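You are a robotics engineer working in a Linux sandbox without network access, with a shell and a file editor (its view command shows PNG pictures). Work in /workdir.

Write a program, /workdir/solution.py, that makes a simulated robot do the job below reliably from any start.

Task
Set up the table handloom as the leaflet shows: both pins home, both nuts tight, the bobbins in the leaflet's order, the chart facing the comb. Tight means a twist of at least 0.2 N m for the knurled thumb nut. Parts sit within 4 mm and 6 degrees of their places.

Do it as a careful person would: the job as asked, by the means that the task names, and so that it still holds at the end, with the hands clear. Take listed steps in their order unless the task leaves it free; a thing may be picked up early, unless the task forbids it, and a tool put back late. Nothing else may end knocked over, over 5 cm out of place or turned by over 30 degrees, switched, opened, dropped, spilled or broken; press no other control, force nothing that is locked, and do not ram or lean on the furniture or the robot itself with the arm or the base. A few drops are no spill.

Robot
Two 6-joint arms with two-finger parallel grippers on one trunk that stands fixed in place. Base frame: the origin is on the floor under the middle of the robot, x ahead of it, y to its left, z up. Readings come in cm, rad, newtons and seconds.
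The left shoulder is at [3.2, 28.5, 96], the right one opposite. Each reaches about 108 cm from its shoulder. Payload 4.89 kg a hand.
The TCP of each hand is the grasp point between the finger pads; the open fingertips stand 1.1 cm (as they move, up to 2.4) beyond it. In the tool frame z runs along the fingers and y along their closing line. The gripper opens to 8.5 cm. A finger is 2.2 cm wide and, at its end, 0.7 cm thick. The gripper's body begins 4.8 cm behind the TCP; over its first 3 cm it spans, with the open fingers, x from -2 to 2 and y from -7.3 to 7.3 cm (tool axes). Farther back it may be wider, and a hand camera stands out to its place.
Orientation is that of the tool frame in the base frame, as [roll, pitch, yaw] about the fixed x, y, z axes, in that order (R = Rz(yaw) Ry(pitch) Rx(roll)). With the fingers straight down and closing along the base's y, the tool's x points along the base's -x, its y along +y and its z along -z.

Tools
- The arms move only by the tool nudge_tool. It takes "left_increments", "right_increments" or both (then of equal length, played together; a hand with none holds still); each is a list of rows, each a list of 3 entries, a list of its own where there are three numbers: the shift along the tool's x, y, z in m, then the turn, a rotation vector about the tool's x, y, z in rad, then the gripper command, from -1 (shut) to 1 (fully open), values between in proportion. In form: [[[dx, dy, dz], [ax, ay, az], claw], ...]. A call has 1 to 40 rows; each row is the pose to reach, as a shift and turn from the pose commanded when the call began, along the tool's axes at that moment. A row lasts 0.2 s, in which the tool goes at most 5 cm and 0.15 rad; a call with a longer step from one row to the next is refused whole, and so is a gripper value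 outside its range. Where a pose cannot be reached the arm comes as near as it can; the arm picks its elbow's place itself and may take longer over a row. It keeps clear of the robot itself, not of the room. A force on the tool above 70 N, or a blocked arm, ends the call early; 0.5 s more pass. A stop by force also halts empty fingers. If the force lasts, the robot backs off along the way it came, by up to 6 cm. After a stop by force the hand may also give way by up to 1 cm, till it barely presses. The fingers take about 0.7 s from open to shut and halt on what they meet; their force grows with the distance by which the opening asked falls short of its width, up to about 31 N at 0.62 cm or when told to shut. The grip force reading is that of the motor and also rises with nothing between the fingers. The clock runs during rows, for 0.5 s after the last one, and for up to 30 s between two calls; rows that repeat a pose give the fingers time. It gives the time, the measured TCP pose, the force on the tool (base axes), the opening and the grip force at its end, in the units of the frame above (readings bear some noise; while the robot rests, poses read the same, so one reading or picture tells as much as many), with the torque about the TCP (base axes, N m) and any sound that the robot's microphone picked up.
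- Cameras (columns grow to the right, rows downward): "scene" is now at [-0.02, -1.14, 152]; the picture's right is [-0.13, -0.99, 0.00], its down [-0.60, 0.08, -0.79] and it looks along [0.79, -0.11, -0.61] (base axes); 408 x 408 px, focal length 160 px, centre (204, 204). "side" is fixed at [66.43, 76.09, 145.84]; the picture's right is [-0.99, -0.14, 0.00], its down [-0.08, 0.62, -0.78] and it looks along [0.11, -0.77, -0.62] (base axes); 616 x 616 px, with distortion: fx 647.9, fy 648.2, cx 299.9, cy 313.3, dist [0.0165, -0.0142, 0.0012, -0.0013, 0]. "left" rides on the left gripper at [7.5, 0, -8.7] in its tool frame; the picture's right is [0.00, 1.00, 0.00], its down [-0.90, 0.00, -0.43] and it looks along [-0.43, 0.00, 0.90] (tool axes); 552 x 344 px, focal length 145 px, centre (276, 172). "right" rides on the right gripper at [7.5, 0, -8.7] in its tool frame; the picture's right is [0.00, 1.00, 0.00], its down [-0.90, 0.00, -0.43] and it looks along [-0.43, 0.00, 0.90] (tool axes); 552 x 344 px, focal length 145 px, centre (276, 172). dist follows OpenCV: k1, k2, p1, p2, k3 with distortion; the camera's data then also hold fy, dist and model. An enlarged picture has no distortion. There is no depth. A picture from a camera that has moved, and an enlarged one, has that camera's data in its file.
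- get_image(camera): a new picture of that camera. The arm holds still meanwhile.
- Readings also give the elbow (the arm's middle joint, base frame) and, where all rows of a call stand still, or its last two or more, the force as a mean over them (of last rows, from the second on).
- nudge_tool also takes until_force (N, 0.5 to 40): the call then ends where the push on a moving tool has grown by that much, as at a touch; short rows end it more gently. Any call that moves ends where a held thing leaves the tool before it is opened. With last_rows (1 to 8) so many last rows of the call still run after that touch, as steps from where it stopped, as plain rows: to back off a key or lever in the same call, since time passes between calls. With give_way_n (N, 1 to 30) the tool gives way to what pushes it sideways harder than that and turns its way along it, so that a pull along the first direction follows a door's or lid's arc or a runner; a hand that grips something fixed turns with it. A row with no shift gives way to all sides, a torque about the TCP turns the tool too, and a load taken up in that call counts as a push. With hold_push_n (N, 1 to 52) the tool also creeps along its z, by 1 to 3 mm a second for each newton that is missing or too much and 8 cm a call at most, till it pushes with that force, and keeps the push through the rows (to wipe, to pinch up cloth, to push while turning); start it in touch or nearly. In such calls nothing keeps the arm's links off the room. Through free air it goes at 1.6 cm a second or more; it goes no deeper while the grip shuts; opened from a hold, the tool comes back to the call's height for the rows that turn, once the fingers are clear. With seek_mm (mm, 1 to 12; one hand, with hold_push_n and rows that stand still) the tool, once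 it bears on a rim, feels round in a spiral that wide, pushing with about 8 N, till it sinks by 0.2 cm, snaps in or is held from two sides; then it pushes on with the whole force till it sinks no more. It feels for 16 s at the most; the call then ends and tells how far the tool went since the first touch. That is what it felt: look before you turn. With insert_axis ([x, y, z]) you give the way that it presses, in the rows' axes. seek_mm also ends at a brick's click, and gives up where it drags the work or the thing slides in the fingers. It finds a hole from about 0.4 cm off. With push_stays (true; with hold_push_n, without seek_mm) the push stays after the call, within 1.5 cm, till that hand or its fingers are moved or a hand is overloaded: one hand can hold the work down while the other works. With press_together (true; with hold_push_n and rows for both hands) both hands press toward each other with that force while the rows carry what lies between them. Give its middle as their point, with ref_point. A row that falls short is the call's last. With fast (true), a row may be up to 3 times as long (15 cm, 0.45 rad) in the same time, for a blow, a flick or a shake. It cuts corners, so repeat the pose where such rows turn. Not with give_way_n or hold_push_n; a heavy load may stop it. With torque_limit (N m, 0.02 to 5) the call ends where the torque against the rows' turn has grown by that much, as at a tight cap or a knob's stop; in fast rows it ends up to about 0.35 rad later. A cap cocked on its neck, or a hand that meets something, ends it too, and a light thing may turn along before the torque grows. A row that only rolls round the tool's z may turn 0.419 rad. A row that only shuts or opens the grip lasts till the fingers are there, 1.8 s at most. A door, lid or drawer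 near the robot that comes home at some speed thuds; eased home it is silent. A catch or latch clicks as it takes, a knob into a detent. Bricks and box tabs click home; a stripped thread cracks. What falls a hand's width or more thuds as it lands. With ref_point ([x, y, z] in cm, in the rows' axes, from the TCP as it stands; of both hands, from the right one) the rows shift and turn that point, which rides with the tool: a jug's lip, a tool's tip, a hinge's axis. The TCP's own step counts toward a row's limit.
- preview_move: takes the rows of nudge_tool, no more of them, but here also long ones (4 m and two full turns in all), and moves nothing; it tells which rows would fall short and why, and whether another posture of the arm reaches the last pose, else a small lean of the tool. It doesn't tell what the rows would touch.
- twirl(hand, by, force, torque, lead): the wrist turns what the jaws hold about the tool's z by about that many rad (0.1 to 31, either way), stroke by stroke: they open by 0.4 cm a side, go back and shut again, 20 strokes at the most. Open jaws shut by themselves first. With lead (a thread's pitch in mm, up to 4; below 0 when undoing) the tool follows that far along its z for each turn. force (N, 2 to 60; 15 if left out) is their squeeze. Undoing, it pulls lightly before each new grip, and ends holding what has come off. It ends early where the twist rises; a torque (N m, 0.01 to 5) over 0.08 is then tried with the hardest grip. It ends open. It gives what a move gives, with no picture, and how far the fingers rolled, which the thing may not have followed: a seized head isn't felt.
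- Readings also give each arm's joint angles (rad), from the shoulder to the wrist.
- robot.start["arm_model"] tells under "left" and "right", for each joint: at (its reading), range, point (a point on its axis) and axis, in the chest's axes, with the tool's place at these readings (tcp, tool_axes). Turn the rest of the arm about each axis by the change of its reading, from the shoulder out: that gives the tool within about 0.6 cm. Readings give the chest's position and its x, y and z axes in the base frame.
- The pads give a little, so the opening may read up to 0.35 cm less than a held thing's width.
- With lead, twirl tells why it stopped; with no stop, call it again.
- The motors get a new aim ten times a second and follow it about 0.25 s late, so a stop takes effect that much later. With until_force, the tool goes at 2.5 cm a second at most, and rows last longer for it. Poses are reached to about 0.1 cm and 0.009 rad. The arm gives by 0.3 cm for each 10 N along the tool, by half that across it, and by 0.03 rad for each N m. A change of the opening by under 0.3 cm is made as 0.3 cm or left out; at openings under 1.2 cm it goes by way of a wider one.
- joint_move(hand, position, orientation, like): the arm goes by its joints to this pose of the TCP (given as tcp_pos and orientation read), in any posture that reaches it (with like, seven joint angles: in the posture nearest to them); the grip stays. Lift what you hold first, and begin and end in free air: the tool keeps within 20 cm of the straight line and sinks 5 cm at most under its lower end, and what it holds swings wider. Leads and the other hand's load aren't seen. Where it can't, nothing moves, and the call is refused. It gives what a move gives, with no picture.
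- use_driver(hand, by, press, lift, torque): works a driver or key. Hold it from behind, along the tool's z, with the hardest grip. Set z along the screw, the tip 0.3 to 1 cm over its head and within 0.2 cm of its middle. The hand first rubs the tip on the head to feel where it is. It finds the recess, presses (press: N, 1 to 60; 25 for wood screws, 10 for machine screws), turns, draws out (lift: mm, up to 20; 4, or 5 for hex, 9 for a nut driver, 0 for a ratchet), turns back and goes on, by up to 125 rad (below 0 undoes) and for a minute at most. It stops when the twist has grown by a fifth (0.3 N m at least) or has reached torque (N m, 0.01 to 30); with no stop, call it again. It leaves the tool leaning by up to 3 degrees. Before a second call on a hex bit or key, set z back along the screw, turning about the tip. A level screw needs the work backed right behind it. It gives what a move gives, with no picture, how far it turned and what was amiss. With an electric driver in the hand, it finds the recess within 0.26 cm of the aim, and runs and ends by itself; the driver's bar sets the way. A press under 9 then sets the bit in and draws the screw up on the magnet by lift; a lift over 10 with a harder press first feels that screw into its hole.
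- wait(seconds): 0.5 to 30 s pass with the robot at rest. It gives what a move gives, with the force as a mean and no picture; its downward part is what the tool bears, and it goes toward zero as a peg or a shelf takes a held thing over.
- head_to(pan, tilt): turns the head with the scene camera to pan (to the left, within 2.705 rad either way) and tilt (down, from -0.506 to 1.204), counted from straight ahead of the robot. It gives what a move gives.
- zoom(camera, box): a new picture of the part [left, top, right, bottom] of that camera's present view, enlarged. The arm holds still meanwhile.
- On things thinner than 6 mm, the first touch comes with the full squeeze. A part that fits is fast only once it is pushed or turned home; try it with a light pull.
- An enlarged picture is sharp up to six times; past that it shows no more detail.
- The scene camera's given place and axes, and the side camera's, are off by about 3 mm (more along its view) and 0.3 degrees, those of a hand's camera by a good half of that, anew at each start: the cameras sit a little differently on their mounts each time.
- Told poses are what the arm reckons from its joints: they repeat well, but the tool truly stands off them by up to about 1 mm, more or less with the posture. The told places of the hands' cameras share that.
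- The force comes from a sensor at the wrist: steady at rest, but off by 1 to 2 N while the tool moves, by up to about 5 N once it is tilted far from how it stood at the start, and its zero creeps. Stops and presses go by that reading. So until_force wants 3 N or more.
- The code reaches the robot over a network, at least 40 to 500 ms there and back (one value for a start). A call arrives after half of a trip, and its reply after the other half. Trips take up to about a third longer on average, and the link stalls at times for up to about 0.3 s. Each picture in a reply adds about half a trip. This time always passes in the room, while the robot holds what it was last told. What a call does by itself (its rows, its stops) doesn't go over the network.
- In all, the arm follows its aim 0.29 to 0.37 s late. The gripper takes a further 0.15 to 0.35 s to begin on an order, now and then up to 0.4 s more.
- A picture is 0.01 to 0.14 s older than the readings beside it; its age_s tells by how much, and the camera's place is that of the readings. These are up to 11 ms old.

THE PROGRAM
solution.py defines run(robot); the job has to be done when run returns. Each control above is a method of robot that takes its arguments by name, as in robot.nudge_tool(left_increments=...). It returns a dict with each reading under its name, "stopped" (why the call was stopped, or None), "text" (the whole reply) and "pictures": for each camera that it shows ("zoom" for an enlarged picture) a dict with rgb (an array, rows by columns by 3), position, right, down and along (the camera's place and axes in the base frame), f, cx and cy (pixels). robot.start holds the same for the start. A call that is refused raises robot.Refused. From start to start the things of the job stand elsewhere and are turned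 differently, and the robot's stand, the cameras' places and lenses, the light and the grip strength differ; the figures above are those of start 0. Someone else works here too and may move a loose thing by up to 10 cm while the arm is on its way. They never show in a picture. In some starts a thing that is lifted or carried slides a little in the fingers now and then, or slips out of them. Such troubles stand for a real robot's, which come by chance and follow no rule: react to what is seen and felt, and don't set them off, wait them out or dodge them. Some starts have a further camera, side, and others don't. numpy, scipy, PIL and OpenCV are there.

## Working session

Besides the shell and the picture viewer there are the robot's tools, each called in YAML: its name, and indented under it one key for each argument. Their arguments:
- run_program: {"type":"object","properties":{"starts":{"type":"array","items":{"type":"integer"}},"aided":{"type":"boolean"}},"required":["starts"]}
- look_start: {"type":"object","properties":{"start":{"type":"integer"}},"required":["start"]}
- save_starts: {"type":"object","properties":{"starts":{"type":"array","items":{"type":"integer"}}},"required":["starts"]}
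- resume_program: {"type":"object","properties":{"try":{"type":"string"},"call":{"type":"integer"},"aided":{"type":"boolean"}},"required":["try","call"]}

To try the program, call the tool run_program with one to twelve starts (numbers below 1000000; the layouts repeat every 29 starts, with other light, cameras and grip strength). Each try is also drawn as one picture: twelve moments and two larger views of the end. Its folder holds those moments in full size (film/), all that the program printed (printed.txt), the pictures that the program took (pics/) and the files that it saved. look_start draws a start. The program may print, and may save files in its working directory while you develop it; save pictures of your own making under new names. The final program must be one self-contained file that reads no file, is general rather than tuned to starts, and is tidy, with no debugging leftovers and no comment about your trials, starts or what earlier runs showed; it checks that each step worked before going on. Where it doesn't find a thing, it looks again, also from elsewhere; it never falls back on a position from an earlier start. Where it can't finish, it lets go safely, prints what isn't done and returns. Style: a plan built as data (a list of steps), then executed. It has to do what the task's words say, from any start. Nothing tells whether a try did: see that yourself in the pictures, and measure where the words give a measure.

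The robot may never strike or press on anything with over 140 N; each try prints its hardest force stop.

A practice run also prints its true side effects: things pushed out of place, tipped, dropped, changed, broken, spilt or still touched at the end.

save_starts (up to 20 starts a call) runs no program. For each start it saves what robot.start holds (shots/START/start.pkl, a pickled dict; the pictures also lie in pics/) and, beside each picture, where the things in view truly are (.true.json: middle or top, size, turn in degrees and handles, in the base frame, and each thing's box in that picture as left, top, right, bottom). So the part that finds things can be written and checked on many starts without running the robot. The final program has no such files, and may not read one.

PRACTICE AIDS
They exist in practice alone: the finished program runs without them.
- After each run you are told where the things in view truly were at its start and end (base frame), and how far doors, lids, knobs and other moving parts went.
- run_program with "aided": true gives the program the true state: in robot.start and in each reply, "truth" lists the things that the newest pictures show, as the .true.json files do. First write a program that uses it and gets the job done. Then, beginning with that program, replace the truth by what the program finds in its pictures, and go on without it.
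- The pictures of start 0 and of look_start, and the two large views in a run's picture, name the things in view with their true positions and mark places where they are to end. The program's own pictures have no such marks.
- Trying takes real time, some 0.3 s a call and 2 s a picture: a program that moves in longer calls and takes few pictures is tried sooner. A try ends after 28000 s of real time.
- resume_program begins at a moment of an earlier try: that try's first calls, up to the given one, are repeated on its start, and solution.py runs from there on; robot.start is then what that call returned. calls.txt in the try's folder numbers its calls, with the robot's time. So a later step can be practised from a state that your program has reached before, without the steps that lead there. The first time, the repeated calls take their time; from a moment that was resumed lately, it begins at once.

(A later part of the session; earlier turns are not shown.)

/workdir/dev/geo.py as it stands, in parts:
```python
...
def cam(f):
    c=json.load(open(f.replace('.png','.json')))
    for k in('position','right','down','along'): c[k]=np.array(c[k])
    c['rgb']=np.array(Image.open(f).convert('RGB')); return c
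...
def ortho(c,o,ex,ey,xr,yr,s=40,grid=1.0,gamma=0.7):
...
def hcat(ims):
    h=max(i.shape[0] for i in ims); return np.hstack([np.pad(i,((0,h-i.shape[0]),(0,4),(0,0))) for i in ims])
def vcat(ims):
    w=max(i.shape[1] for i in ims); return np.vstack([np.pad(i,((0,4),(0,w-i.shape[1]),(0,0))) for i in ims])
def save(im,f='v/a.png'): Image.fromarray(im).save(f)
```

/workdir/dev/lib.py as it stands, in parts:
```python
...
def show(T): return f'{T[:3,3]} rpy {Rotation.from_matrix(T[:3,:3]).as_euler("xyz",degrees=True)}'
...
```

```bash
cd /workdir && cat dev/lib.py && cat dev/probe2.py && cat dev/summ.txt | head -120
```

```text
import sys,glob,json,pickle,time
sys.path.insert(0,'/workdir/dev')
for _f in sorted(glob.glob('/workdir/src/*.py')): exec(compile(open(_f).read(),_f,'exec'),globals())
from geo import cam,hcat,vcat,save,ortho,tri
np.set_printoptions(precision=3,suppress=True,linewidth=160)
def draw(view,items,up=2,gamma=0.7,crop=False):
    im=cv2.resize(view.rgb,None,fx=up,fy=up,interpolation=cv2.INTER_CUBIC); im=(255*(im/255.)**gamma).astype(np.uint8)
    allp=[]
    for k,(shape,pose) in enumerate(items):
        _,px,n,_=view.outline(shape,pose)
        for p,nn in zip(px,n):
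            q=(p+0.5)*up-0.5; t=nn[::-1]*(1,-1)*1.5; allp.append(q)
            cv2.line(im,tuple(((q-t)*16).astype(int)),tuple(((q+t)*16).astype(int)),[(0,255,0),(0,255,255),(255,0,255)][k%3],1,cv2.LINE_AA,4)
    if crop and allp:
        a=np.maximum(np.min(allp,0)-15,0).astype(int);b=(np.max(allp,0)+15).astype(int); im=im[a[1]:b[1],a[0]:b[0]]
    return im
def show(T): return f'{T[:3,3]} rpy {Rotation.from_matrix(T[:3,:3]).as_euler("xyz",degrees=True)}'
def bundle(items,views,slacks=(0.3,0.15,0.08,0.04,0.04),mount=np.eye(4)):
    "items: [shape,pose,spread]; returns mount"
    n=len(items); priors=[it[1].copy() for it in items]
    for slack in slacks:
        for v in views: v.pose=v.told@mount
        S=[]
        for k,it in enumerate(items):
            for v in views:
                v.covers=[(o[0],o[1]) for o in items if o is not it]
                s=Sighting(v,it[0],it[1],slack)
                if len(s.points): S.append((k,s))
        for _ in range(5):
            H=np.zeros((6*n+6,)*2);g=np.zeros(6*n+6);W=[[] for _ in items]
            for k,it in enumerate(items):
                st=np.diag(1/np.r_[it[2][:3],np.radians(it[2][3:])]**2); i=slice(6*k,6*k+6)
                H[i,i]+=st; g[i]-=st@to_twist(inverse(priors[k])@it[1])
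            st=np.diag(1/np.r_[[.2]*3,np.radians([.2]*3)]**2);H[-6:,-6:]+=st;g[-6:]-=st@to_twist(mount)
            for k,s in S:
                m,w=s.misses(items[k][1]);J=np.hstack(s.slopes(items[k][1]));idx=np.r_[6*k:6*k+6,6*n:6*n+6]
                Jw=J.T*s.certainty(w);H[np.ix_(idx,idx)]+=Jw@J;g[idx]+=Jw@m;W[k].append(w)
            d=np.linalg.solve(H,g)
            for k,it in enumerate(items): it[1]=it[1]@from_twist(d[6*k:6*k+6])
            mount=mount@from_twist(d[-6:])
            for v in views: v.pose=v.told@mount
    for v in views: v.covers=[]
    return mount,[np.concatenate(w).mean() if w else 0 for w in W]

def tool(yaw=0,tilt=0,roll=0): return turn(Z,yaw)@turn(Y,-tilt)@rigid(axes=np.diag([-1.,1,-1]))@turn(Z,roll)
def P(x,y,z,a=0): return shift(x,y,z)@turn(Z,a)
def show(T): return f'{np.round(T[:3,3],2)} {np.round(Rotation.from_matrix(T[:3,:3]).as_euler("xyz",degrees=True),2)}'
class A:
    def __init__(s,robot,h):
        s.robot,s.h=robot,h; s.read(robot.start); s.cmd=s.T.copy(); s.g=1; s.mount=np.eye(4)
    def read(s,r):
        s.r=r; s.T=rigid(r[s.h+'_tcp_pos'],Rotation.from_euler('xyz',r[s.h+'_orientation']).as_matrix())
    def go(s,T,gap=None,step=4.0,hold=0,quiet=False,tag='',**kw):
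        if gap is not None: s.g=float(np.clip(gap/8.5*2-1,-1,1))
        d=to_twist(inverse(s.cmd)@T)
        n=int(max(1,np.ceil(np.linalg.norm(d[:3])/step),np.ceil(np.linalg.norm(d[3:])/0.13)))
        rows=[[list(d[:3]*min(k/n,1)/100),list(d[3:]*min(k/n,1)),s.g] for k in range(1,n+1+hold)]
        s.read(s.robot.nudge_tool(**{s.h+'_increments':rows},**kw)); r=s.r;h=s.h
        s.cmd=T if not (r['stopped'] or kw.get('hold_push_n')) else s.T.copy()
        e=to_twist(inverse(T)@s.T)
        if not quiet:
            extra={k:v for k,v in r.items() if not k.startswith(('left_','right_','chest','head','text','truth','pictures','time_s','stopped','left joints','right joints'))}
            print(tag,h,np.round(T[:3,3],2),'err',np.round(s.T[:3,3]-T[:3,3],2),np.round(e[3:],3),r['stopped'],'F',r.get(h+'_mean force',r[h+'_contact_force']),'M',r[h+'_wrist_torque'],'gap',r[h+'_finger_gap'],r[h+'_finger_force'],r['time_s'],extra or '')
        return r
    def shot(s,target,half,other=None):
        c=s.T[:3,3]+s.T[:3,:3]@[7.5,0,-8.7]
        ax=s.T[:3,:3]@np.array([[0,1,0],[-.902,0,-.431],[-.431,0,.902]]).T
        v=ax.T@(np.array(target)-c); f=144.8
        u=276+f*v[0]/v[2]; w=172+f*v[1]/v[2]; hh=min(172,max(f*half/v[2],344/12)); hw=hh*552/344
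        u=np.clip(u,hw,552-hw); w=np.clip(w,hh,344-hh)
        r=s.robot.zoom(camera=s.h,box=[int(u-hw),int(w-hh),int(u+hw),int(w+hh)])
        return View(r['pictures']['zoom'],s.mount)
== 0 ['scene', 'right', 'left', 'side'] [62.25, 16.78, 102.38] [55.87, -33.62, 109.99] [0.01, 0.0, 95.99] [-0.133, 0.656]
    black wool bobbin [74.1, 25.3, 76.4] [2.4, 2.4, 3.6] -95.0 0 [74.6, 78.2] 
    blue wool bobbin [73.3, 16.6, 76.4] [2.4, 2.4, 3.6] -95.0 0 [74.6, 78.2] 
    carpet chart [82.0, 28.5, 79.6] [8.0, 0.4, 10.0] -95.0 0 [74.6, 84.6] 
    cream wool bobbin [74.8, 34.1, 76.4] [2.4, 2.4, 3.6] -95.0 0 [74.6, 78.2] 
    green wool bobbin [73.0, 12.2, 76.4] [2.4, 2.4, 3.6] -95.0 0 [74.6, 78.2] 
    head rail [85.1, -28.7, 77.4] [24.1, 3.1, 3.6] 1.0 0 [75.6, 79.2] 
    heddle rod [88.6, -49.2, 75.9] [23.8, 1.8, 1.8] -159.0 0 [75.0, 76.8] 
    locking pin [67.0, 16.7, 75.4] [1.6, 8.0, 1.6] -5.0 0 [74.6, 76.2] 
    locking pin [68.1, 30.1, 75.4] [1.6, 8.0, 1.6] -5.0 0 [74.6, 76.2] 
    loom base [80.5, -7.0, 76.6] [27.0, 14.4, 5.2] -90.0 0 [74.0, 79.2] 
    loom upright [89.7, 17.3, 85.7] [1.6, 6.6, 22.2] -95.0 0 [74.6, 96.8] 
    loom upright [90.7, 30.3, 85.7] [1.6, 6.6, 22.2] -95.0 0 [74.6, 96.8] 
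    red wool bobbin [73.7, 20.9, 76.4] [2.4, 2.4, 3.6] -95.0 0 [74.6, 78.2] 
    warp beam [80.1, -33.9, 76.7] [23.8, 2.2, 2.2] 5.0 0 [75.6, 77.8] 
    warp beam [80.5, -38.9, 76.7] [23.8, 2.2, 2.2] 5.0 0 [75.6, 77.8] 
    yellow wool bobbin [74.4, 29.7, 76.4] [2.4, 2.4, 3.6] -95.0 0 [74.6, 78.2] 
== 1 ['scene', 'right', 'left', 'side'] [71.59, 35.39, 102.42] [52.08, -20.79, 109.47] [-0.0, -0.01, 95.99] [-0.049, 0.6]
    black wool bobbin [80.5, 29.9, 76.4] [2.4, 2.4, 3.6] -89.0 0 [74.6, 78.2] 
    blue wool bobbin [80.7, 21.1, 76.4] [2.4, 2.4, 3.6] -89.0 0 [74.6, 78.2] 
    carpet chart [88.1, 33.9, 79.6] [8.0, 0.4, 10.0] -89.0 0 [74.6, 84.6] 
    cream wool bobbin [80.3, 38.7, 76.4] [2.4, 2.4, 3.6] -89.0 0 [74.6, 78.2] 
    green wool bobbin [80.9, 16.7, 76.4] [2.4, 2.4, 3.6] -89.0 0 [74.6, 78.2] 
    head rail [87.0, -22.8, 77.4] [24.1, 3.1, 3.6] -169.0 0 [75.6, 79.2] 
    heddle rod [82.5, -42.2, 76.1] [23.8, 1.8, 1.8] -3.0 0 [75.2, 77.0] 
    locking pin [74.1, 34.0, 75.4] [1.6, 8.0, 1.6] 1.0 0 [74.6, 76.2] 
    locking pin [74.4, 20.5, 75.4] [1.6, 8.0, 1.6] 1.0 0 [74.6, 76.2] 
    loom base [86.2, -2.0, 76.6] [27.0, 14.4, 5.2] -86.0 0 [74.0, 79.2] 
    loom upright [96.5, 36.6, 85.7] [1.6, 6.6, 22.2] -89.0 0 [74.6, 96.8] 
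    loom upright [96.9, 23.6, 85.7] [1.6, 6.6, 22.2] -89.0 0 [74.6, 96.8] 
    red wool bobbin [80.6, 25.5, 76.4] [2.4, 2.4, 3.6] -89.0 0 [74.6, 78.2] 
    warp beam [81.7, -50.4, 75.1] [23.8, 2.2, 2.2] -179.0 0 [74.0, 76.2] 
    warp beam [82.9, -33.8, 76.7] [23.8, 2.2, 2.2] -3.0 0 [75.6, 77.8] 
    yellow wool bobbin [80.4, 34.3, 76.4] [2.4, 2.4, 3.6] -89.0 0 [74.6, 78.2] 
== 2 ['scene', 'right', 'left', 'side'] [62.12, 26.19, 106.38] [57.3, -21.34, 106.69] [-0.01, -0.01, 96.0] [-0.045, 0.714]
    black wool bobbin [74.8, 31.0, 76.4] [2.4, 2.4, 3.6] -93.0 0 [74.6, 78.2] 
    blue wool bobbin [74.3, 22.2, 76.4] [2.4, 2.4, 3.6] -93.0 0 [74.6, 78.2] 
    carpet chart [82.7, 34.3, 79.6] [8.0, 0.4, 10.0] -93.0 0 [74.6, 84.6] 
    cream wool bobbin [75.3, 39.7, 76.4] [2.4, 2.4, 3.6] -93.0 0 [74.6, 78.2] 
    green wool bobbin [74.0, 17.8, 76.4] [2.4, 2.4, 3.6] -93.0 0 [74.6, 78.2] 
    head rail [80.6, -22.1, 77.4] [24.1, 3.1, 3.6] 1.0 0 [75.6, 79.2] 
    heddle rod [85.0, -46.0, 75.6] [23.8, 1.8, 1.8] 170.0 93 [73.8, 77.4] 
    locking pin [68.0, 22.1, 75.4] [1.6, 8.0, 1.6] -3.0 0 [74.6, 76.2] 
    locking pin [68.7, 35.6, 75.4] [1.6, 8.0, 1.6] -3.0 0 [74.6, 76.2] 
    loom base [85.3, -2.0, 76.6] [27.0, 14.4, 5.2] -91.0 0 [74.0, 79.2] 
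    loom upright [90.6, 23.3, 85.7] [1.6, 6.6, 22.2] -93.0 0 [74.6, 96.8] 
    loom upright [91.3, 36.3, 85.7] [1.6, 6.6, 22.2] -93.0 0 [74.6, 96.8] 
    red wool bobbin [74.5, 26.6, 76.4] [2.4, 2.4, 3.6] -93.0 0 [74.6, 78.2] 
    warp beam [80.6, -28.1, 76.7] [23.8, 2.2, 2.2] 1.0 0 [75.6, 77.8] 
    warp beam [80.7, -33.1, 76.7] [23.8, 2.2, 2.2] 1.0 0 [75.6, 77.8] 
    yellow wool bobbin [75.0, 35.4, 76.4] [2.4, 2.4, 3.6] -93.0 0 [74.6, 78.2] 
== 3 ['scene', 'right', 'left', 'side'] [61.08, 22.66, 103.58] [65.78, -27.74, 107.29] [0.01, 0.0, 96.02] [-0.082, 0.593]
    black wool bobbin [68.2, 29.9, 76.4] [2.4, 2.4, 3.6] -93.0 0 [74.6, 78.2] 
    blue wool bobbin [67.7, 21.1, 76.4] [2.4, 2.4, 3.6] -93.0 0 [74.6, 78.2] 
    carpet chart [76.0, 33.3, 79.6] [8.0, 0.4, 10.0] -93.0 0 [74.6, 84.6] 
    cream wool bobbin [68.6, 38.7, 76.4] [2.4, 2.4, 3.6] -93.0 0 [74.6, 78.2] 
    green wool bobbin [67.5, 16.7, 76.4] [2.4, 2.4, 3.6] -93.0 0 [74.6, 78.2] 
    head rail [76.5, -24.3, 77.4] [24.1, 3.1, 3.6] -166.0 8 [75.1, 79.7] 
    heddle rod [76.2, -46.6, 76.1] [23.8, 1.8, 1.8] 3.0 0 [75.2, 77.0] 
    locking pin [61.4, 21.0, 75.4] [1.6, 8.0, 1.6] -3.0 0 [74.6, 76.2] 
    locking pin [62.1, 34.5, 75.4] [1.6, 8.0, 1.6] -3.0 0 [74.6, 76.2] 
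    loom base [75.0, -3.6, 76.6] [27.0, 14.4, 5.2] -102.0 0 [74.0, 79.2] 
    loom upright [84.0, 22.4, 85.7] [1.6, 6.6, 22.2] -93.0 0 [74.6, 96.8] 
    loom upright [84.7, 35.3, 85.7] [1.6, 6.6, 22.2] -93.0 0 [74.6, 96.8] 
    red wool bobbin [67.9, 25.5, 76.4] [2.4, 2.4, 3.6] -93.0 0 [74.6, 78.2] 
    warp beam [75.4, -33.1, 76.7] [23.8, 2.2, 2.2] 3.0 0 [75.6, 77.8] 
    warp beam [75.7, -38.1, 76.7] [23.8, 2.2, 2.2] 3.0 0 [75.6, 77.8] 
    yellow wool bobbin [68.4, 34.3, 76.4] [2.4, 2.4, 3.6] -93.0 0 [74.6, 78.2] 
== 4 ['scene', 'right', 'left', 'side'] [60.19, 27.74, 109.78] [52.98, -18.35, 104.79] [-0.0, -0.0, 95.99] [0.005, 0.538]
    black wool bobbin [73.7, 35.6, 76.4] [2.4, 2.4, 3.6] -95.0 0 [74.6, 78.2] 
    blue wool bobbin [73.0, 26.9, 76.4] [2.4, 2.4, 3.6] -95.0 0 [74.6, 78.2] 
    carpet chart [81.7, 38.8, 79.6] [8.0, 0.4, 10.0] -95.0 0 [74.6, 84.6] 
    cream wool bobbin [74.4, 44.4, 76.4] [2.4, 2.4, 3.6] -95.0 0 [74.6, 78.2] 
    green wool bobbin [72.6, 22.5, 76.4] [2.4, 2.4, 3.6] -95.0 0 [74.6, 78.2] 
    head rail [77.9, -18.8, 77.4] [24.1, 3.1, 3.6] -1.0 0 [75.6, 79.2] 
    heddle rod [78.4, -47.8, 75.4] [23.8, 1.8, 1.8] -147.0 3 [73.9, 76.8] 
    locking pin [66.7, 27.0, 75.4] [1.6, 8.0, 1.6] -5.0 0 [74.6, 76.2] 
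    locking pin [67.8, 40.4, 75.4] [1.6, 8.0, 1.6] -5.0 0 [74.6, 76.2] 
    loom base [85.8, 2.8, 76.6] [27.0, 14.4, 5.2] -90.0 0 [74.0, 79.2] 
    loom upright [89.3, 27.6, 85.7] [1.6, 6.6, 22.2] -95.0 0 [74.6, 96.8] 
    loom upright [90.4, 40.6, 85.7] [1.6, 6.6, 22.2] -95.0 0 [74.6, 96.8] 
    red wool bobbin [73.3, 31.3, 76.4] [2.4, 2.4, 3.6] -95.0 0 [74.6, 78.2] 
    warp beam [77.7, -29.8, 76.7] [23.8, 2.2, 2.2] -1.0 0 [75.6, 77.8] 
    warp beam [83.1, -24.8, 76.7] [23.8, 2.2, 2.2] -1.0 3 [75.0, 78.4] 
    yellow wool bobbin [74.1, 40.0, 76.4] [2.4, 2.4, 3.6] -95.0 0 [74.6, 78.2] 
== 5 ['scene', 'right', 'left', 'side'] [53.6, 16.32, 108.46] [58.17, -30.33, 101.45] [-0.01, 0.0, 95.99] [-0.094, 0.543]
    black wool bobbin [72.9, 25.0, 76.4] [2.4, 2.4, 3.6] -92.0 0 [74.6, 78.2] 
    blue wool bobbin [72.6, 16.2, 76.4] [2.4, 2.4, 3.6] -92.0 0 [74.6, 78.2] 
    carpet chart [80.7, 28.6, 79.6] [8.0, 0.4, 10.0] -92.0 0 [74.6, 84.6] 
    cream wool bobbin [73.2, 33.8, 76.4] [2.4, 2.4, 3.6] -92.0 0 [74.6, 78.2] 
    green wool bobbin [72.5, 11.8, 76.4] [2.4, 2.4, 3.6] -92.0 0 [74.6, 78.2] 
    head rail [71.8, -30.0, 77.4] [24.1, 3.1, 3.6] -8.0 1 [75.3, 79.4] 
    heddle rod [75.8, -53.9, 75.6] [23.8, 1.8, 1.8] -177.0 135 [73.5, 77.7] 
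    locking pin [66.3, 16.0, 75.4] [1.6, 8.0, 1.6] -2.0 0 [74.6, 76.2] 
    locking pin [66.8, 29.5, 75.4] [1.6, 8.0, 1.6] -2.0 0 [74.6, 76.2] 
    loom base [79.9, -8.3, 76.6] [27.0, 14.4, 5.2] -94.0 0 [74.0, 79.2] 
    loom upright [88.9, 17.8, 85.7] [1.6, 6.6, 22.2] -92.0 0 [74.6, 96.8] 
    loom upright [89.3, 30.8, 85.7] [1.6, 6.6, 22.2] -92.0 0 [74.6, 96.8] 
    red wool bobbin [72.8, 20.6, 76.4] [2.4, 2.4, 3.6] -92.0 0 [74.6, 78.2] 
    warp beam [78.5, -41.0, 76.7] [23.8, 2.2, 2.2] -4.0 0 [75.6, 77.8] 
    warp beam [78.8, -36.1, 76.7] [23.8, 2.2, 2.2] -4.0 0 [75.6, 77.8] 
    yellow wool bobbin [73.1, 29.4, 76.4] [2.4, 2.4, 3.6] -92.0 0 [74.6, 78.2] 
== 6 ['scene', 'right', 'left', 'side'] [53.08, 18.1, 104.3] [61.76, -36.35, 111.32] [0.0, 0.0, 95.99] [-0.063, 0.745]
    black wool bobbin [68.9, 25.6, 76.4] [2.4, 2.4, 3.6] -90.0 0 [74.6, 78.2] 
    blue wool bobbin [68.9, 16.8, 76.4] [2.4, 2.4, 3.6] -90.0 0 [74.6, 78.2] 
    carpet chart [76.6, 29.4, 79.6] [8.0, 0.4, 10.0] -90.0 0 [74.6, 84.6] 
    cream wool bobbin [68.8, 34.4, 76.4] [2.4, 2.4, 3.6] -90.0 0 [74.6, 78.2] 
    green wool bobbin [69.0, 12.4, 76.4] [2.4, 2.4, 3.6] -90.0 0 [74.6, 78.2] 
    head rail [75.8, -26.5, 77.4] [24.1, 3.1, 3.6] 0.0 0 [75.6, 79.2] 
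    heddle rod [75.7, -46.0, 76.1] [23.8, 1.8, 1.8] 0.0 0 [75.2, 77.0] 
    locking pin [62.5, 29.9, 75.4] [1.6, 8.0, 1.6] 0.0 0 [74.6, 76.2] 
    locking pin [62.6, 16.4, 75.4] [1.6, 8.0, 1.6] 0.0 0 [74.6, 76.2] 
    loom base [72.0, -6.4, 76.6] [27.0, 14.4, 5.2] -95.0 0 [74.0, 79.2] 
    loom upright [85.0, 32.0, 85.7] [1.6, 6.6, 22.2] -90.0 0 [74.6, 96.8] 
    loom upright [85.1, 19.0, 85.7] [1.6, 6.6, 22.2] -90.0 0 [74.6, 96.8] 
    red wool bobbin [68.9, 21.2, 76.4] [2.4, 2.4, 3.6] -90.0 0 [74.6, 78.2] 
    warp beam [73.2, -52.7, 75.1] [23.8, 2.2, 2.2] 169.0 0 [74.0, 76.2] 
    warp beam [75.8, -37.5, 76.7] [23.8, 2.2, 2.2] 0.0 0 [75.6, 77.8] 
    yellow wool bobbin [68.8, 30.0, 76.4] [2.4, 2.4, 3.6] -90.0 0 [74.6, 78.2] 
== 7 ['scene', 'right', 'left', 'side'] [62.72, 26.64, 107.78] [57.63, -17.99, 105.71] [-0.01, 0.0, 95.99] [-0.08, 0.599]
```

View /workdir/start0/pics/000_side.png

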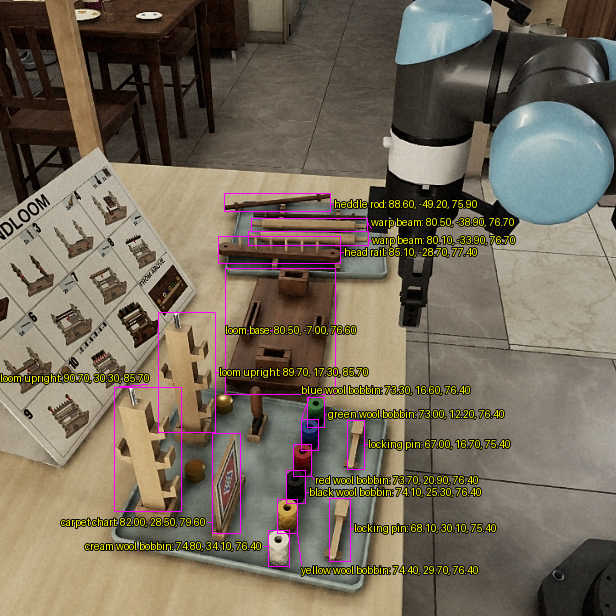

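```bash
cd /workdir && cat dev/geo.py dev/mont.py dev/t6.py && ls shots/1 shots/1/pics && ls runs/005_start0/pics | head -30 && cat runs/005_start0/calls.txt | cut -c1-200 | head -130
```

```text
import json,numpy as np
from PIL import Image
def cam(f):
    c=json.load(open(f.replace('.png','.json')))
    for k in('position','right','down','along'): c[k]=np.array(c[k])
    c['rgb']=np.array(Image.open(f).convert('RGB')); return c
def ray(c,u,v):
    d=c['right']*(u-c['cx'])/c['f']+c['down']*(v-c['cy'])/c.get('fy',c['f'])+c['along']; return d/np.linalg.norm(d)
def onz(c,u,v,z):
    d=ray(c,u,v); return c['position']+d*(z-c['position'][2])/d[2]
def tri(obs):
    A=np.zeros((3,3));b=np.zeros(3)
    for c,u,v in obs:
        d=ray(c,u,v);M=np.eye(3)-np.outer(d,d);A+=M;b+=M@c['position']
    return np.linalg.solve(A,b)
def proj(c,p):
    d=np.asarray(p,float)-c['position']; z=d@c['along']
    return np.stack([c['cx']+c['f']*(d@c['right'])/z,c['cy']+c.get('fy',c['f'])*(d@c['down'])/z],-1)
import cv2
def ortho(c,o,ex,ey,xr,yr,s=40,grid=1.0,gamma=0.7):
    ex=np.array(ex,float);ey=np.array(ey,float)
    xs=np.arange(xr[0],xr[1],1/s); ys=np.arange(yr[1],yr[0],-1/s)
    X,Y=np.meshgrid(xs,ys); P=np.array(o)+X[...,None]*ex+Y[...,None]*ey
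    uv=proj(c,P).astype(np.float32)-0.5
    im=cv2.remap(c['rgb'],uv[...,0],uv[...,1],cv2.INTER_CUBIC)
    im=(255*(im/255.)**gamma).astype(np.uint8); ov=im.copy()
    for x in np.arange(np.ceil(xr[0]/grid)*grid,xr[1],grid):
        u=int(round((x-xr[0])*s)); cv2.line(ov,(u,0),(u,im.shape[0]),(0,255,255),1)
    for y in np.arange(np.ceil(yr[0]/grid)*grid,yr[1],grid):
        v=int(round((yr[1]-y)*s)); cv2.line(ov,(0,v),(im.shape[1],v),(0,255,255),1)
    im=cv2.addWeighted(im,0.7,ov,0.3,0)
    for x in np.arange(np.ceil(xr[0]/grid)*grid,xr[1],grid):
        u=int(round((x-xr[0])*s)); cv2.putText(im,f'{x:g}',(u+1,10),0,0.35,(255,255,0),1)
    for y in np.arange(np.ceil(yr[0]/grid)*grid,yr[1],grid):
        v=int(round((yr[1]-y)*s)); cv2.putText(im,f'{y:g}',(0,v-2),0,0.35,(255,255,0),1)
    return im
def hcat(ims):
    h=max(i.shape[0] for i in ims); return np.hstack([np.pad(i,((0,h-i.shape[0]),(0,4),(0,0))) for i in ims])
def vcat(ims):
    w=max(i.shape[1] for i in ims); return np.vstack([np.pad(i,((0,4),(0,w-i.shape[1]),(0,0))) for i in ims])
def save(im,f='v/a.png'): Image.fromarray(im).save(f)
import sys
from PIL import Image, ImageDraw
def mont(files,out,cols,scale=1.0,labels=None,crop=None):
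    ims=[Image.open(f).convert('RGB') if isinstance(f,str) else Image.fromarray(f) for f in files]
    if crop: ims=[i.crop(crop) for i in ims]
    ims=[i.resize((int(i.width*scale),int(i.height*scale)),Image.LANCZOS) for i in ims]
    w=max(i.width for i in ims);h=max(i.height for i in ims)
    rows=(len(ims)+cols-1)//cols
    M=Image.new('RGB',(w*cols,h*rows))
    for k,i in enumerate(ims):
        if labels: ImageDraw.Draw(i).text((3,3),str(labels[k]),fill=(255,255,0))
        M.paste(i,((k%cols)*w,(k//cols)*h))
    M.save(out)
if __name__=='__main__':
    out,cols,scale=sys.argv[1],int(sys.argv[2]),float(sys.argv[3])
    fs=sys.argv[4:]
    mont(fs,out,cols,scale,[f[-30:] for f in fs])
from lib import *
from geo import proj
def C(run,i,m):
    c=cam(f'runs/{run}/pics/{i:03d}_zoom.png'); v=View(c,m); c['position']=v.pose[:3,3];c['right'],c['down'],c['along']=v.pose[:3,:3].T; return c
ml,pl=pickle.load(open('dev/l5.pkl','rb'));mr,pr=pickle.load(open('dev/r5.pkl','rb'))
a=np.radians(-94.7); ex=np.array([np.cos(a),np.sin(a),0]);ey=np.array([-np.sin(a),np.cos(a),0])
o=np.array([73.9,23.19,75.4])
A=ortho(C('005_start0',82,ml),o,ex,ey,(-16,16),(-13,23),16,2)
B=ortho(C('005_start0',105,ml),o,ex,ey,(-16,16),(-13,23),16,2)
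A2=ortho(C('003_start0',5,np.eye(4)),o,ex,ey,(-16,16),(-13,23),16,2)
a=np.radians(4.85-90); fx=np.array([np.cos(a),np.sin(a),0]);fy=np.array([-np.sin(a),np.cos(a),0])
o2=np.array([80.58,-38.885,75.4])
D=ortho(C('005_start0',49,mr),o2,fx,fy,(-17,15),(-18,18),16,2)
E=ortho(C('005_start0',62,mr),o2,fx,fy,(-17,15),(-18,18),16,2)
F=ortho(C('005_start0',55,mr),o2,fx,fy,(-17,15),(-18,18),16,2)
save(vcat([hcat([A,B,A2]),hcat([D,E,F])]))
T=shift(*o[:2],74)@turn(Z,-94.7)
for p in pl: print(show(inverse(T)@p))
shots/1:
pics
start.pkl

shots/1/pics:
000_left.json
000_left.png
000_left.true.json
000_right.json
000_right.png
000_right.true.json
000_scene.json
000_scene.png
000_scene.true.json
000_side.json
000_side.png
000_side.true.json
000_left.json
000_left.png
000_right.json
000_right.png
000_scene.json
000_scene.png
000_side.json
000_side.png
005_zoom.json
005_zoom.png
006_zoom.json
006_zoom.png
007_zoom.json
007_zoom.png
008_zoom.json
008_zoom.png
009_zoom.json
009_zoom.png
010_zoom.json
010_zoom.png
011_zoom.json
011_zoom.png
012_zoom.json
012_zoom.png
013_zoom.json
013_zoom.png
014_zoom.json
014_zoom.png
015_zoom.json
015_zoom.png
1 2.0 s nudge_tool
2 4.7 s nudge_tool
3 6.6 s nudge_tool
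4 6.9 s zoom
5 7.3 s zoom
6 7.8 s zoom
7 8.2 s zoom
8 8.6 s zoom
9 9.1 s zoom
10 9.5 s zoom
11 10.0 s zoom
12 10.4 s zoom
13 10.9 s zoom
14 11.3 s zoom
15 11.7 s zoom
16 13.8 s nudge_tool
17 15.7 s nudge_tool
18 15.9 s zoom
19 16.4 s zoom
20 16.8 s zoom
21 17.2 s zoom
22 17.7 s zoom
23 20.4 s nudge_tool
24 20.8 s zoom
25 21.2 s zoom
26 21.6 s zoom
27 22.1 s zoom
28 22.5 s zoom
29 26.0 s nudge_tool
30 26.3 s zoom
31 26.8 s zoom
32 27.3 s zoom
33 27.8 s zoom
34 28.2 s zoom
35 32.5 s nudge_tool
36 32.8 s zoom
37 33.2 s zoom
38 33.6 s zoom
39 34.1 s zoom
40 34.5 s zoom
41 37.6 s nudge_tool
42 37.9 s zoom
43 38.3 s zoom
44 38.7 s zoom
45 39.2 s zoom
46 39.6 s zoom
47 42.1 s nudge_tool
48 42.4 s zoom
49 42.8 s zoom
50 43.3 s zoom
51 43.7 s zoom
52 44.1 s zoom
53 47.6 s nudge_tool
54 47.9 s zoom
55 48.3 s zoom
56 48.8 s zoom
57 49.2 s zoom
58 49.6 s zoom
59 53.3 s nudge_tool
60 55.8 s nudge_tool
61 56.1 s zoom
62 56.5 s zoom
63 57.0 s zoom
64 57.5 s zoom
65 57.9 s zoom
66 58.3 s zoom
67 58.8 s zoom
68 59.2 s zoom
69 59.7 s zoom
70 61.5 s nudge_tool
71 62.0 s zoom
72 62.4 s zoom
73 62.9 s zoom
74 63.3 s zoom
75 63.7 s zoom
76 64.2 s zoom
77 64.7 s zoom
78 65.1 s zoom
79 65.5 s zoom
80 68.2 s nudge_tool
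81 68.5 s zoom
82 69.0 s zoom
83 69.4 s zoom
84 69.9 s zoom
85 70.3 s zoom
86 70.8 s zoom
87 71.2 s zoom
88 71.7 s zoom
89 72.1 s zoom
90 74.5 s nudge_tool
91 74.8 s zoom
92 75.2 s zoom
93 75.7 s zoom
94 76.2 s zoom
95 76.7 s zoom
96 77.1 s zoom
97 77.5 s zoom
98 78.0 s zoom
99 78.5 s zoom
100 80.7 s nudge_tool
101 81.0 s zoom
102 81.5 s zoom
103 81.9 s zoom
104 82.4 s zoom
105 82.8 s zoom
106 83.3 s zoom
107 83.8 s zoom
108 84.2 s zoom
109 84.6 s zoom
```

```bash
cd /workdir && python3 - <<'E'
import sys,os
sys.path.insert(0,'dev')
from geo import *
ims=[]
for s in range(0,29):
    c=cam(f'shots/{s}/pics/000_scene.png')
    im=ortho(c,[90,0,74],[0,-1,0],[1,0,0],(-62,55),(-35,55),2.2,1000,0.7)
    cv2.putText(im,str(s)+('s' if os.path.exists(f'shots/{s}/pics/000_side.png') else ''),(5,25),0,0.7,(255,0,0),2)
    ims.append(im)
ims.append(ims[0]*0)
save(vcat([hcat(ims[i:i+6]) for i in range(0,30,6)]))
E
```

```text
(no output)
```

View /workdir/v/a.png

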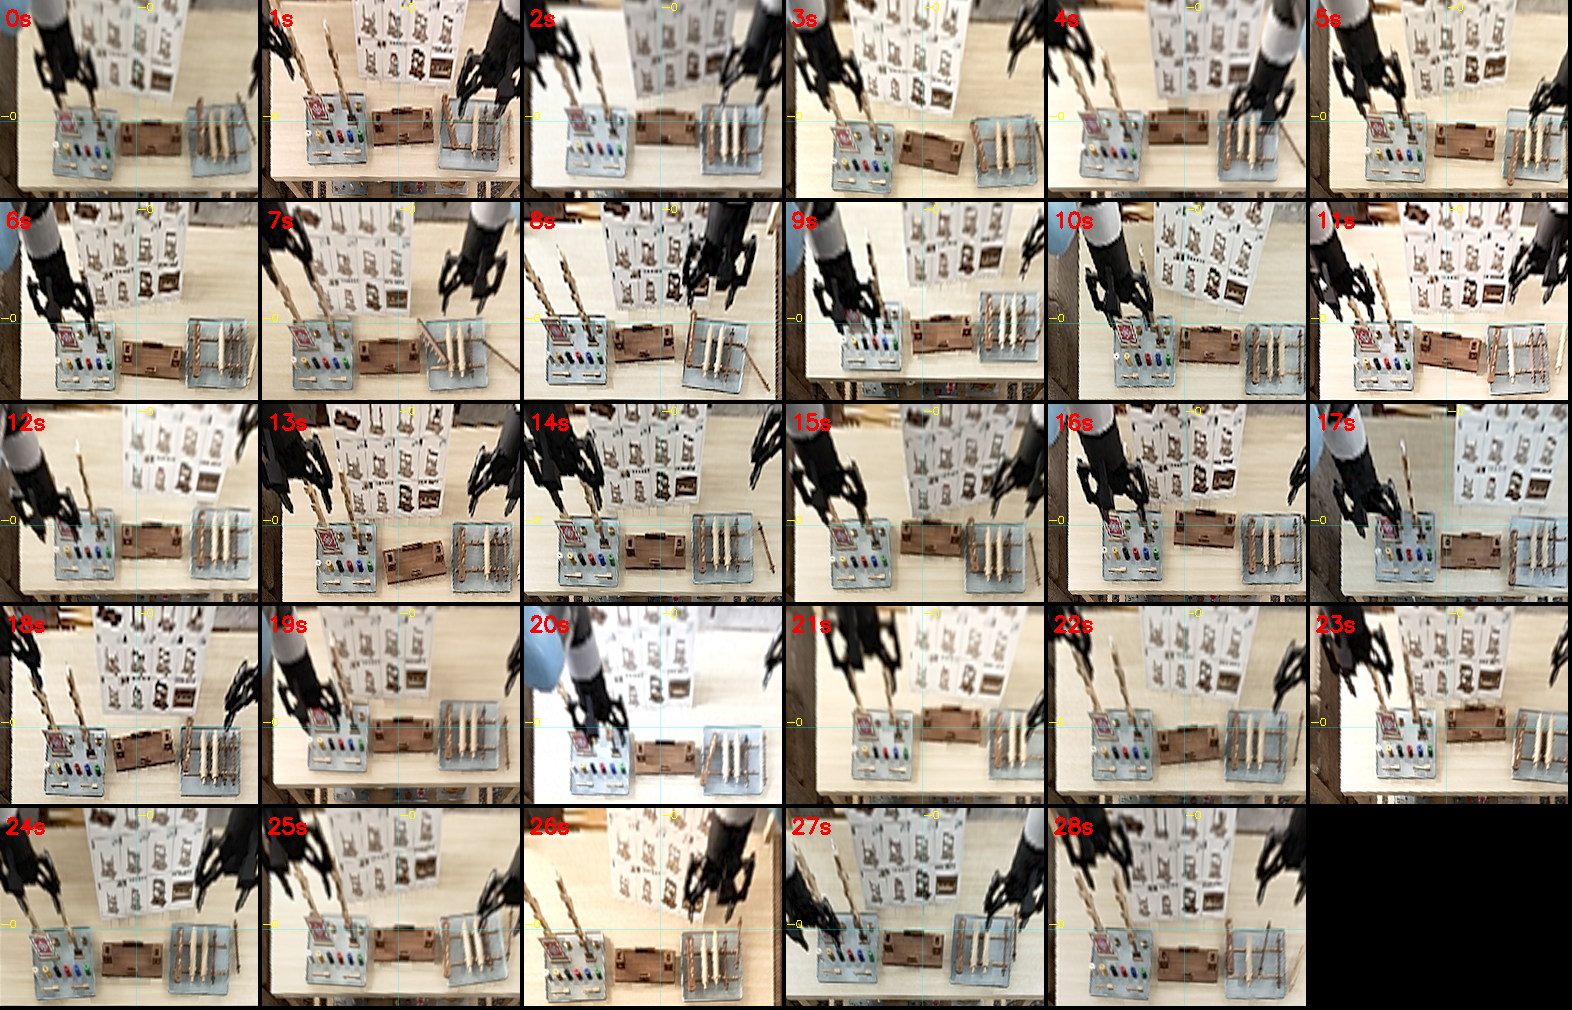

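```bash
cd /workdir && cat runs/006_start0/printed.txt | cut -c1-220 | head -40; ls runs/006_start0/pics | grep png | tr '\n' ' '; cat runs/006_start0/calls.txt | tr '\n' ';'; python3 - <<'E'
import sys
sys.path.insert(0,'dev')
from lib import *
for f in ('l5','r5'):
    m,p=pickle.load(open(f'dev/{f}.pkl','rb'))
    for q in p: print(f,show(q))
E
sed -n 1,60p dev/t4.py | cut -c1-250
```

```text
go left [ 62  12 105] err [-0.04  0.03  0.  ] [ 0.002  0.    -0.002] None [-0.4, 0.0, -0.2] 8.53 [0.279, 0.323, 0.0, 1.429, 1.752, 1.573, 0.279] 1.2
go left [ 62  12 105] err [-0.04  0.03  0.  ] [-0.002 -0.    -0.002] None [-0.3, -0.2, 0.3] 8.53 [0.279, 0.323, 0.0, 1.429, 1.754, 1.571, 0.278] 2.3
go left [ 62  12 105] err [0.08 0.01 0.02] [-0.002 -0.    -0.002] None [-0.4, -0.1, 0.0] 8.53 [0.279, 0.326, 0.0, 1.426, 1.752, 1.571, 0.278] 3.4
go right [ 60 -16 110] err [-0.01  0.04  0.1 ] [-0.007  0.002 -0.003] None [3.3, -3.1, 4.3] 8.53 [-0.202, 0.194, 0.0, 1.785, 1.346, 0.323, -2.227] 7.9
go left [ 62  12 105] err [-0.02 -0.07  0.01] [ 0.    -0.     0.009] None [0.4, -0.6, -0.2] 8.53 [0.279, 0.325, 0.0, 1.426, 1.751, 1.571, 1.861] 11.4
go left [ 62  12 105] err [0.01 0.   0.  ] [-0.002 -0.    -0.006] None [0.4, -0.1, -0.3] 8.53 [0.279, 0.323, 0.0, 1.429, 1.754, 1.569, 0.274] 15.3
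go left [ 62  12 105] err [0.01 0.   0.  ] [-0.002  0.     0.001] None [-0.2, 0.6, -0.4] 2.16 [0.279, 0.323, 0.0, 1.429, 1.754, 1.569, 0.279] 17.5
go left [ 62  12 105] err [0. 0. 0.] [-0.002  0.     0.001] None [-0.3, 0.3, -0.3] 2.16 [0.279, 0.323, 0.0, 1.429, 1.754, 1.569, 0.279] 18.6
go left [ 62  12 105] err [ 0.01  0.   -0.05] [ 0.001 -0.     0.002] None [0.2, -0.4, 0.2] 2.16 [0.279, 0.325, 0.0, 1.429, 1.752, 1.571, 1.852] 22.5
go left [ 62  12 105] err [-0.01 -0.04  0.06] [ 0.006  0.003 -0.004] None [-0.1, -0.7, 0.0] 2.16 [0.283, 0.325, 0.0, 1.428, 1.754, 1.576, 0.278] 26.4
go left [ 62  12 105] err [-0.02  0.07 -0.05] [-0.004  0.002 -0.002] None [0.1, -0.3, -0.1] 0.0 [0.278, 0.321, 0.0, 1.435, 1.759, 1.567, 0.276] 28.5
go left [ 62  12 105] err [-0.01 -0.03  0.05] [-0.002 -0.005  0.007] None [0.4, -0.3, 0.0] 0.0 [0.278, 0.326, 0.0, 1.422, 1.744, 1.567, 0.284] 29.7
go left [ 62  12 105] err [ 0.03 -0.02 -0.01] [-0.001 -0.002 -0.   ] None [-0.1, 0.3, 0.2] 0.0 [0.279, 0.325, 0.0, 1.429, 1.754, 1.571, 1.85] 33.7
go left [ 62  12 105] err [-0.02  0.02 -0.04] [ 0.002  0.001 -0.004] None [0.5, -0.6, 0.2] 0.0 [0.279, 0.323, 0.0, 1.431, 1.754, 1.573, 0.276] 37.6
go left [ 60  30 105] err [-0.11  0.03  0.08] [-0.001  0.003 -0.002] None [0.3, -0.2, 0.3] 0.0 [-0.026, 0.126, 0.0, 1.674, 1.803, 1.571, -0.028] 41.3
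go right [ 65 -20 105] err [ 0.   -0.02 -0.03] [ 0.002 -0.002  0.002] None [0.0, 0.2, -0.3] 8.53 [0.141, 0.311, 0.0, 1.447, 1.758, 1.569, 0.14] 45.2
go right [ 80.5 -17.5  90. ] err [0.03 0.05 0.02] [-0.002  0.     0.004] None [-0.6, 0.2, 0.0] 5.91 [0.147, 0.784, 0.0, 1.096, 1.878, 1.573, 0.143] 47.3
go right [ 80.5 -17.5  79.2] err [ 0.08 -0.02 -0.04] [-0.001  0.002  0.004] None [0.0, 0.1, 0.0] 5.91 [0.145, 0.894, 0.0, 1.19, 2.087, 1.571, 0.143] 49.4
go right [ 80.5 -17.5  79.2] err [ 0.   -0.02 -0.02] [-0.     0.004 -0.004] None [-0.4, 0.2, 0.0] 3.67 [0.147, 0.892, 0.0, 1.196, 2.091, 1.571, 0.15] 51.1
go right [ 80.2 -17.5  79.2] err [ 0.06  0.   -0.03] [ 0.003 -0.002 -0.011] None [3.1, -0.6, -0.1] 3.65 [0.147, 0.888, 0.0, 1.199, 2.087, 1.569, 0.157] 52.2
[2.02, -0.69, 0.15] [-0.01, 0.27, -0.3] 3.65 31.1
go right [ 79.9 -17.5  79.2] err [-0.04  0.   -0.03] [-0.001 -0.002 -0.002] None [2.0, -1.1, -0.1] 3.67 [0.147, 0.881, 0.0, 1.215, 2.093, 1.571, 0.148] 54.8
[1.25, -0.64, -0.01] [-0.3, -0.16, 0.01] 3.67 31.0
go right [ 79.6 -17.5  79.2] err [0.   0.01 0.  ] [-0.001 -0.004 -0.   ] None [1.0, -1.5, -0.6] 3.67 [0.148, 0.876, 0.0, 1.225, 2.098, 1.569, 0.147] 57.2
[-0.14, -0.55, 0.11] [-0.11, 0.01, -0.25] 3.65 30.1
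go right [ 79.3 -17.5  79.2] err [ 0.   -0.07  0.01] [0.001 0.002 0.006] None [2.2, 0.2, -0.2] 3.67 [0.148, 0.867, 0.0, 1.243, 2.112, 1.571, 0.143] 59.6
[1.93, 0.21, -0.26] [-0.08, 0.17, -0.38] 3.67 31.3
go right [ 73.  -17.5  79.2] err [ 0.04  0.04 -0.09] [-0.004  0.005 -0.005] None [2.1, -1.6, -0.3] 3.73 [0.164, 0.749, 0.0, 1.477, 2.229, 1.574, 0.168] 64.4
[2.02, -1.19, -0.06] [0.18, 0.04, -0.38]
go right [ 73.04 -17.46  79.11] err [-0.05  0.03  0.15] [ 0.001 -0.005  0.015] None [-0.7, -0.4, 0.5] 5.97 [0.162, 0.749, 0.0, 1.47, 2.213, 1.571, 0.148] 67.4
go right [ 72.99 -17.43  94.26] err [-0.06 -0.02  0.03] [ 0.     0.002 -0.004] None [0.0, 0.5, -0.9] 5.97 [0.162, 0.572, 0.0, 1.342, 1.918, 1.571, 0.166] 69.1
000_left.png 000_right.png 000_scene.png 000_side.png 004_zoom.png 008_zoom.png 011_zoom.png 014_zoom.png 017_zoom.png 019_zoom.png 023_zoom.png 026_zoom.png 028_zoom.png 029_zoom.png 030_side.png 032_zoom.png 054_right.png 1 1.2 s nudge_tool;2 2.3 s nudge_tool;3 3.4 s nudge_tool;4 3.7 s zoom;5 7.9 s nudge_tool;6 11.4 s nudge_tool;7 11.7 s zoom;8 15.3 s nudge_tool;9 15.6 s zoom;10 17.5 s nudge_tool;11 18.6 s nudge_tool;12 18.9 s zoom;13 22.5 s nudge_tool;14 22.8 s zoom;15 26.4 s nudge_tool;16 26.7 s zoom;17 28.5 s nudge_tool;18 29.7 s nudge_tool;19 30.0 s zoom;20 33.7 s nudge_tool;21 34.0 s zoom;22 37.6 s nudge_tool;23 37.9 s zoom;24 38.3 s zoom;25 38.8 s get_image;26 39.2 s zoom;27 41.3 s nudge_tool;28 45.2 s nudge_tool;29 47.3 s nudge_tool;30 49.4 s nudge_tool;31 51.1 s nudge_tool;32 52.2 s nudge_tool;33 53.5 s wait;34 54.8 s nudge_tool;35 56.1 s wait;36 57.2 s nudge_tool;37 58.5 s wait;38 59.6 s nudge_tool;39 60.9 s wait;40 64.4 s nudge_tool;41 65.7 s wait;42 67.4 s nudge_tool;43 69.1 s nudge_tool;44 69.4 s get_image;l5 [89.713 17.335 74.761] rpy [  0.233  -0.15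  -94.954]
l5 [90.755 30.334 74.746] rpy [  0.115  -0.005 -94.707]
l5 [66.943 15.396 75.412] rpy [ 0.481  1.231 -4.899]
l5 [68.045 28.854 75.376] rpy [ 0.612  0.814 -5.1  ]
l5 [81.008 15.072 74.859] rpy [  0.607  -0.214 -94.199]
l5 [82.09  28.568 74.611] rpy [  0.241   0.132 -94.655]
l5 [87.76  24.085 74.578] rpy [ 0.363 -2.118  0.788]
l5 [80.48  -7.011 74.031] rpy [  0.145  -0.087 -90.187]
l5 [73.717 20.999 74.623] rpy [-0.28   0.063 -7.788]
l5 [73.359 16.615 74.628] rpy [-0.297 -0.001 -7.791]
l5 [74.446 29.769 74.624] rpy [-0.398  0.046 -5.857]
l5 [74.781 34.166 74.632] rpy [0.02  0.487 4.827]
l5 [73.    12.242 74.627] rpy [-0.217  0.002 -8.212]
l5 [74.076 25.381 74.616] rpy [-0.352  0.084 -7.687]
r5 [80.595 -6.995 73.963] rpy [  0.005  -0.033 -89.995]
r5 [ 85.154 -28.659  75.589] rpy [-0.06  -0.037  1.216]
r5 [ 80.151 -33.899  76.677] rpy [ 1.634 -0.115  4.853]
r5 [ 80.574 -38.885  76.679] rpy [ 0.143 -0.096  4.853]
r5 [ 80.943 -43.371  76.094] rpy [ 3.505 -0.112  4.842]
from t2 import *
def rect(x,y,hx,hy,z): return [(x+a*hx,y+b*hy,z) for a,b in((-1,-1),(1,-1),(1,1),(-1,1))]
def pocket2(s,x,y,hx,hy,ox,oy,foot,top,lead,deep):
    for side in(-1,1):
        sec=lambda h,o:[(side*h,foot),(side*o,foot),(side*o,top),(side*(h+lead),top),(side*h,top-deep)]
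        s.solid([(x+a,y+b,z) for a,z in sec(hx,ox) for b in(-oy,oy)],False);s.solid([(x+a,y+b,z) for b,z in sec(hy,oy) for a in(-hx,hx)],False)
    s.loop(rect(x,y,ox,oy,top)).loop(rect(x,y,ox,oy,foot)).loop(rect(x,y,hx,hy,top-deep))
    for c,d in zip(rect(x,y,ox,oy,top),rect(x,y,ox,oy,foot)): s.loop([c,d])
def base(px,py,pt,sx,hx,hy,ox,oy,top,deep,pz,ph,cy,chx,chy,cox,coy,ct,cd,ry,rhx,rhy,rox,roy,rt):
    s=Shape(0.4).box((-px,px),(-py,py),(0,pt))
    for x in(-sx,sx):
        pocket2(s,x,0,hx,hy,ox,oy,pt,top,0.22,deep)
        s.loop([(x+a*ph,-oy,pz+b*ph) for a,b in((-1,-1),(1,-1),(1,1),(-1,1))])
    pocket2(s,0,cy,chx,chy,cox,coy,pt,ct,.2,cd);pocket2(s,0,ry,rhx,rhy,rox,roy,pt,rt,.2,cd)
    return s.finish()
m,poses=pickle.load(open('dev/r5.pkl','rb'))
vs=[V(i) for i in [21,22,24,25,27,28,29,30,32,35,38,43,44,45,46]]
for v in vs: v.pose=v.told@m
st=(-.06,-.03,-.015,0,.015,.03,.06)
refine(base,dict(px=13.43,py=7.15,pt=1.75,sx=10.5,hx=.83,hy=1.53,ox=1.83,oy=2.53,top=5.2,deep=.25,pz=3.4,ph=.48,cy=-5.6,chx=1.88,chy=.37,cox=2.38,coy=.87,ct=3.0,cd=.25,ry=6.0,rhx=4.08,rhy=.26,rox=4.58,roy=.76,rt=3.0),poses[0],vs,steps=st)
vs=[V(i) for i in [49,50,51,52,53,55,56,58,59,60,62,64,65,66,67]]
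for v in vs: v.pose=v.told@m
def rail(hw,th,sx,r,hr,px,pr,pl):
    s=Shape(0.3).box((-sx,sx),(-hw,hw),(0,th))
    for x in(-sx,sx): s.round(x*X,Z,[(0,r),(th,r)],[0,1]).circle(x*X+th*Z,Z,hr)
    for x in np.array([-2.5,-1.5,-.5,.5,1.5,2.5])*px: s.round(x*X+th*Z,Z,[(0,pr),(pl-.35,pr),(pl,.15)],[2])
    return s.finish()
refine(rail,dict(hw=1.27,th=1.2,sx=10.5,r=1.55,hr=.36,px=3,pr=.3,pl=2.4),poses[1],vs,steps=st)
def beam(a,c,r,j,l): return Shape(0.3).round(0*X,X,[(-l,j-.08),(-l+.1,j),(l-.1,j),(l,j-.08)],[0,3]).round(0*X,X,[(-a,r-c),(-a+c,r),(a-c,r),(a,r-c)],[0,3]).finish()
refine(beam,dict(a=9.5,c=.2,r=1.1,j=.5,l=11.9),poses[3],vs,steps=st)
def rod(a,b,r,j,l): return Shape(0.3).round(0*X,X,[(-l,j-.08),(-l+.1,j),(l-.1,j),(l,j-.08)],[0,3]).round(0*X,X,[(-a,r),(-b,r)],[0,1]).round(0*X,X,[(b,r),(a,r)],[0,1]).finish()
refine(rod,dict(a=9.5,b=8.9,r=.9,j=.5,l=11.9),poses[4],vs,steps=st)
m,poses=pickle.load(open('dev/l5.pkl','rb'))
ids=[71,72,73,74,75,82,83,84,85,86,87,89,94,97,98,99,100,101,102,105,106,107,108,109,110,111,112,113,116,117,118,119,120,121,122,123,124]
vs=[V(i) for i in ids]
for v in vs: v.pose=v.told@m
fz=[1,1,.001,3,3,3]
def flat(T): T=T.copy();T[2,3]=74.62;return T
def up(hx,hy,L,z0,z1,z2,z3,o,i,lip,b0,b1,sl):
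    s=Shape(0.4).box((-hx,hx),(-hy,hy),(0,L))
    for side,z in((-1,z0),(-1,z1),(-1,z2),(1,z3)):
        s.slab((-hx,hx),[(side*y,z+u) for y,u in((hy,-b0),(o,-b1),(o,0),(hy,0))]).slab((-hx,hx),[(side*y,z+u) for y,u in((i,0),(o,0),(o,lip),(i+.3,lip),(i,lip-.4))])
    return s.round(L*Z,Z,[(0,.29),(sl-.1,.29),(sl,.2)],[2]).finish()
refine(up,dict(hx=.8,hy=1.5,L=20,z0=6.1,z1=11.6,z2=16.6,z3=11.6,o=3.3,i=2.7,lip=1.3,b0=1.4,b1=.6,sl=2.2),flat(poses[1]),vs,spread=fz)
def pin(h,hl,s,l,tl,t): return Shape(0.2).box((-h,h),(-hl,0),(-h,h)).solid([(a*q,y,b*q) for y,q in((0,s),(l-tl,s),(l,t)) for a in(-1,1) for b in(-1,1)]).finish()
refine(pin,dict(h=.77,hl=2.4,s=.45,l=5.55,tl=.25,t=.25),poses[2]@shift(y=-.15),vs)
def comb(hx,hy,bz,r0,r,z1,z2,L,r2): return Shape(0.2).box((-hx,hx),(-hy,hy),(0,bz)).round(0*Z,Z,[(bz,r0),(z1,r),(z2,r),(L,r2)],[3]).finish()
refine(comb,dict(hx=1.8,hy=.3,bz=3.0,r0=.6,r=.8,z1=4,z2=7.6,L=8.1,r2=.45),flat(poses[4]),vs,spread=fz)
def nut(r,h): return Shape(.15).round(0*Z,Z,[(0,r),(h,r)],[0,1]).finish()
refine(nut,dict(r=1.3,h=1.9),flat(poses[6]),vs,spread=[1,1,.001,.01,.01,.01])
def chart(hx,hy,h,ix,z0,z1): return Shape(.3).box((-hx,hx),(-hy,hy),(0,h)).loop([(-ix,-hy,z0),(ix,-hy,z0),(ix,-hy,z1),(-ix,-hy,z1)]).finish()
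refine(chart,dict(hx=4,hy=.2,h=10,ix=3.5,z0=1.2,z1=9.5),flat(poses[5]),vs,spread=fz,rounds=3)
```

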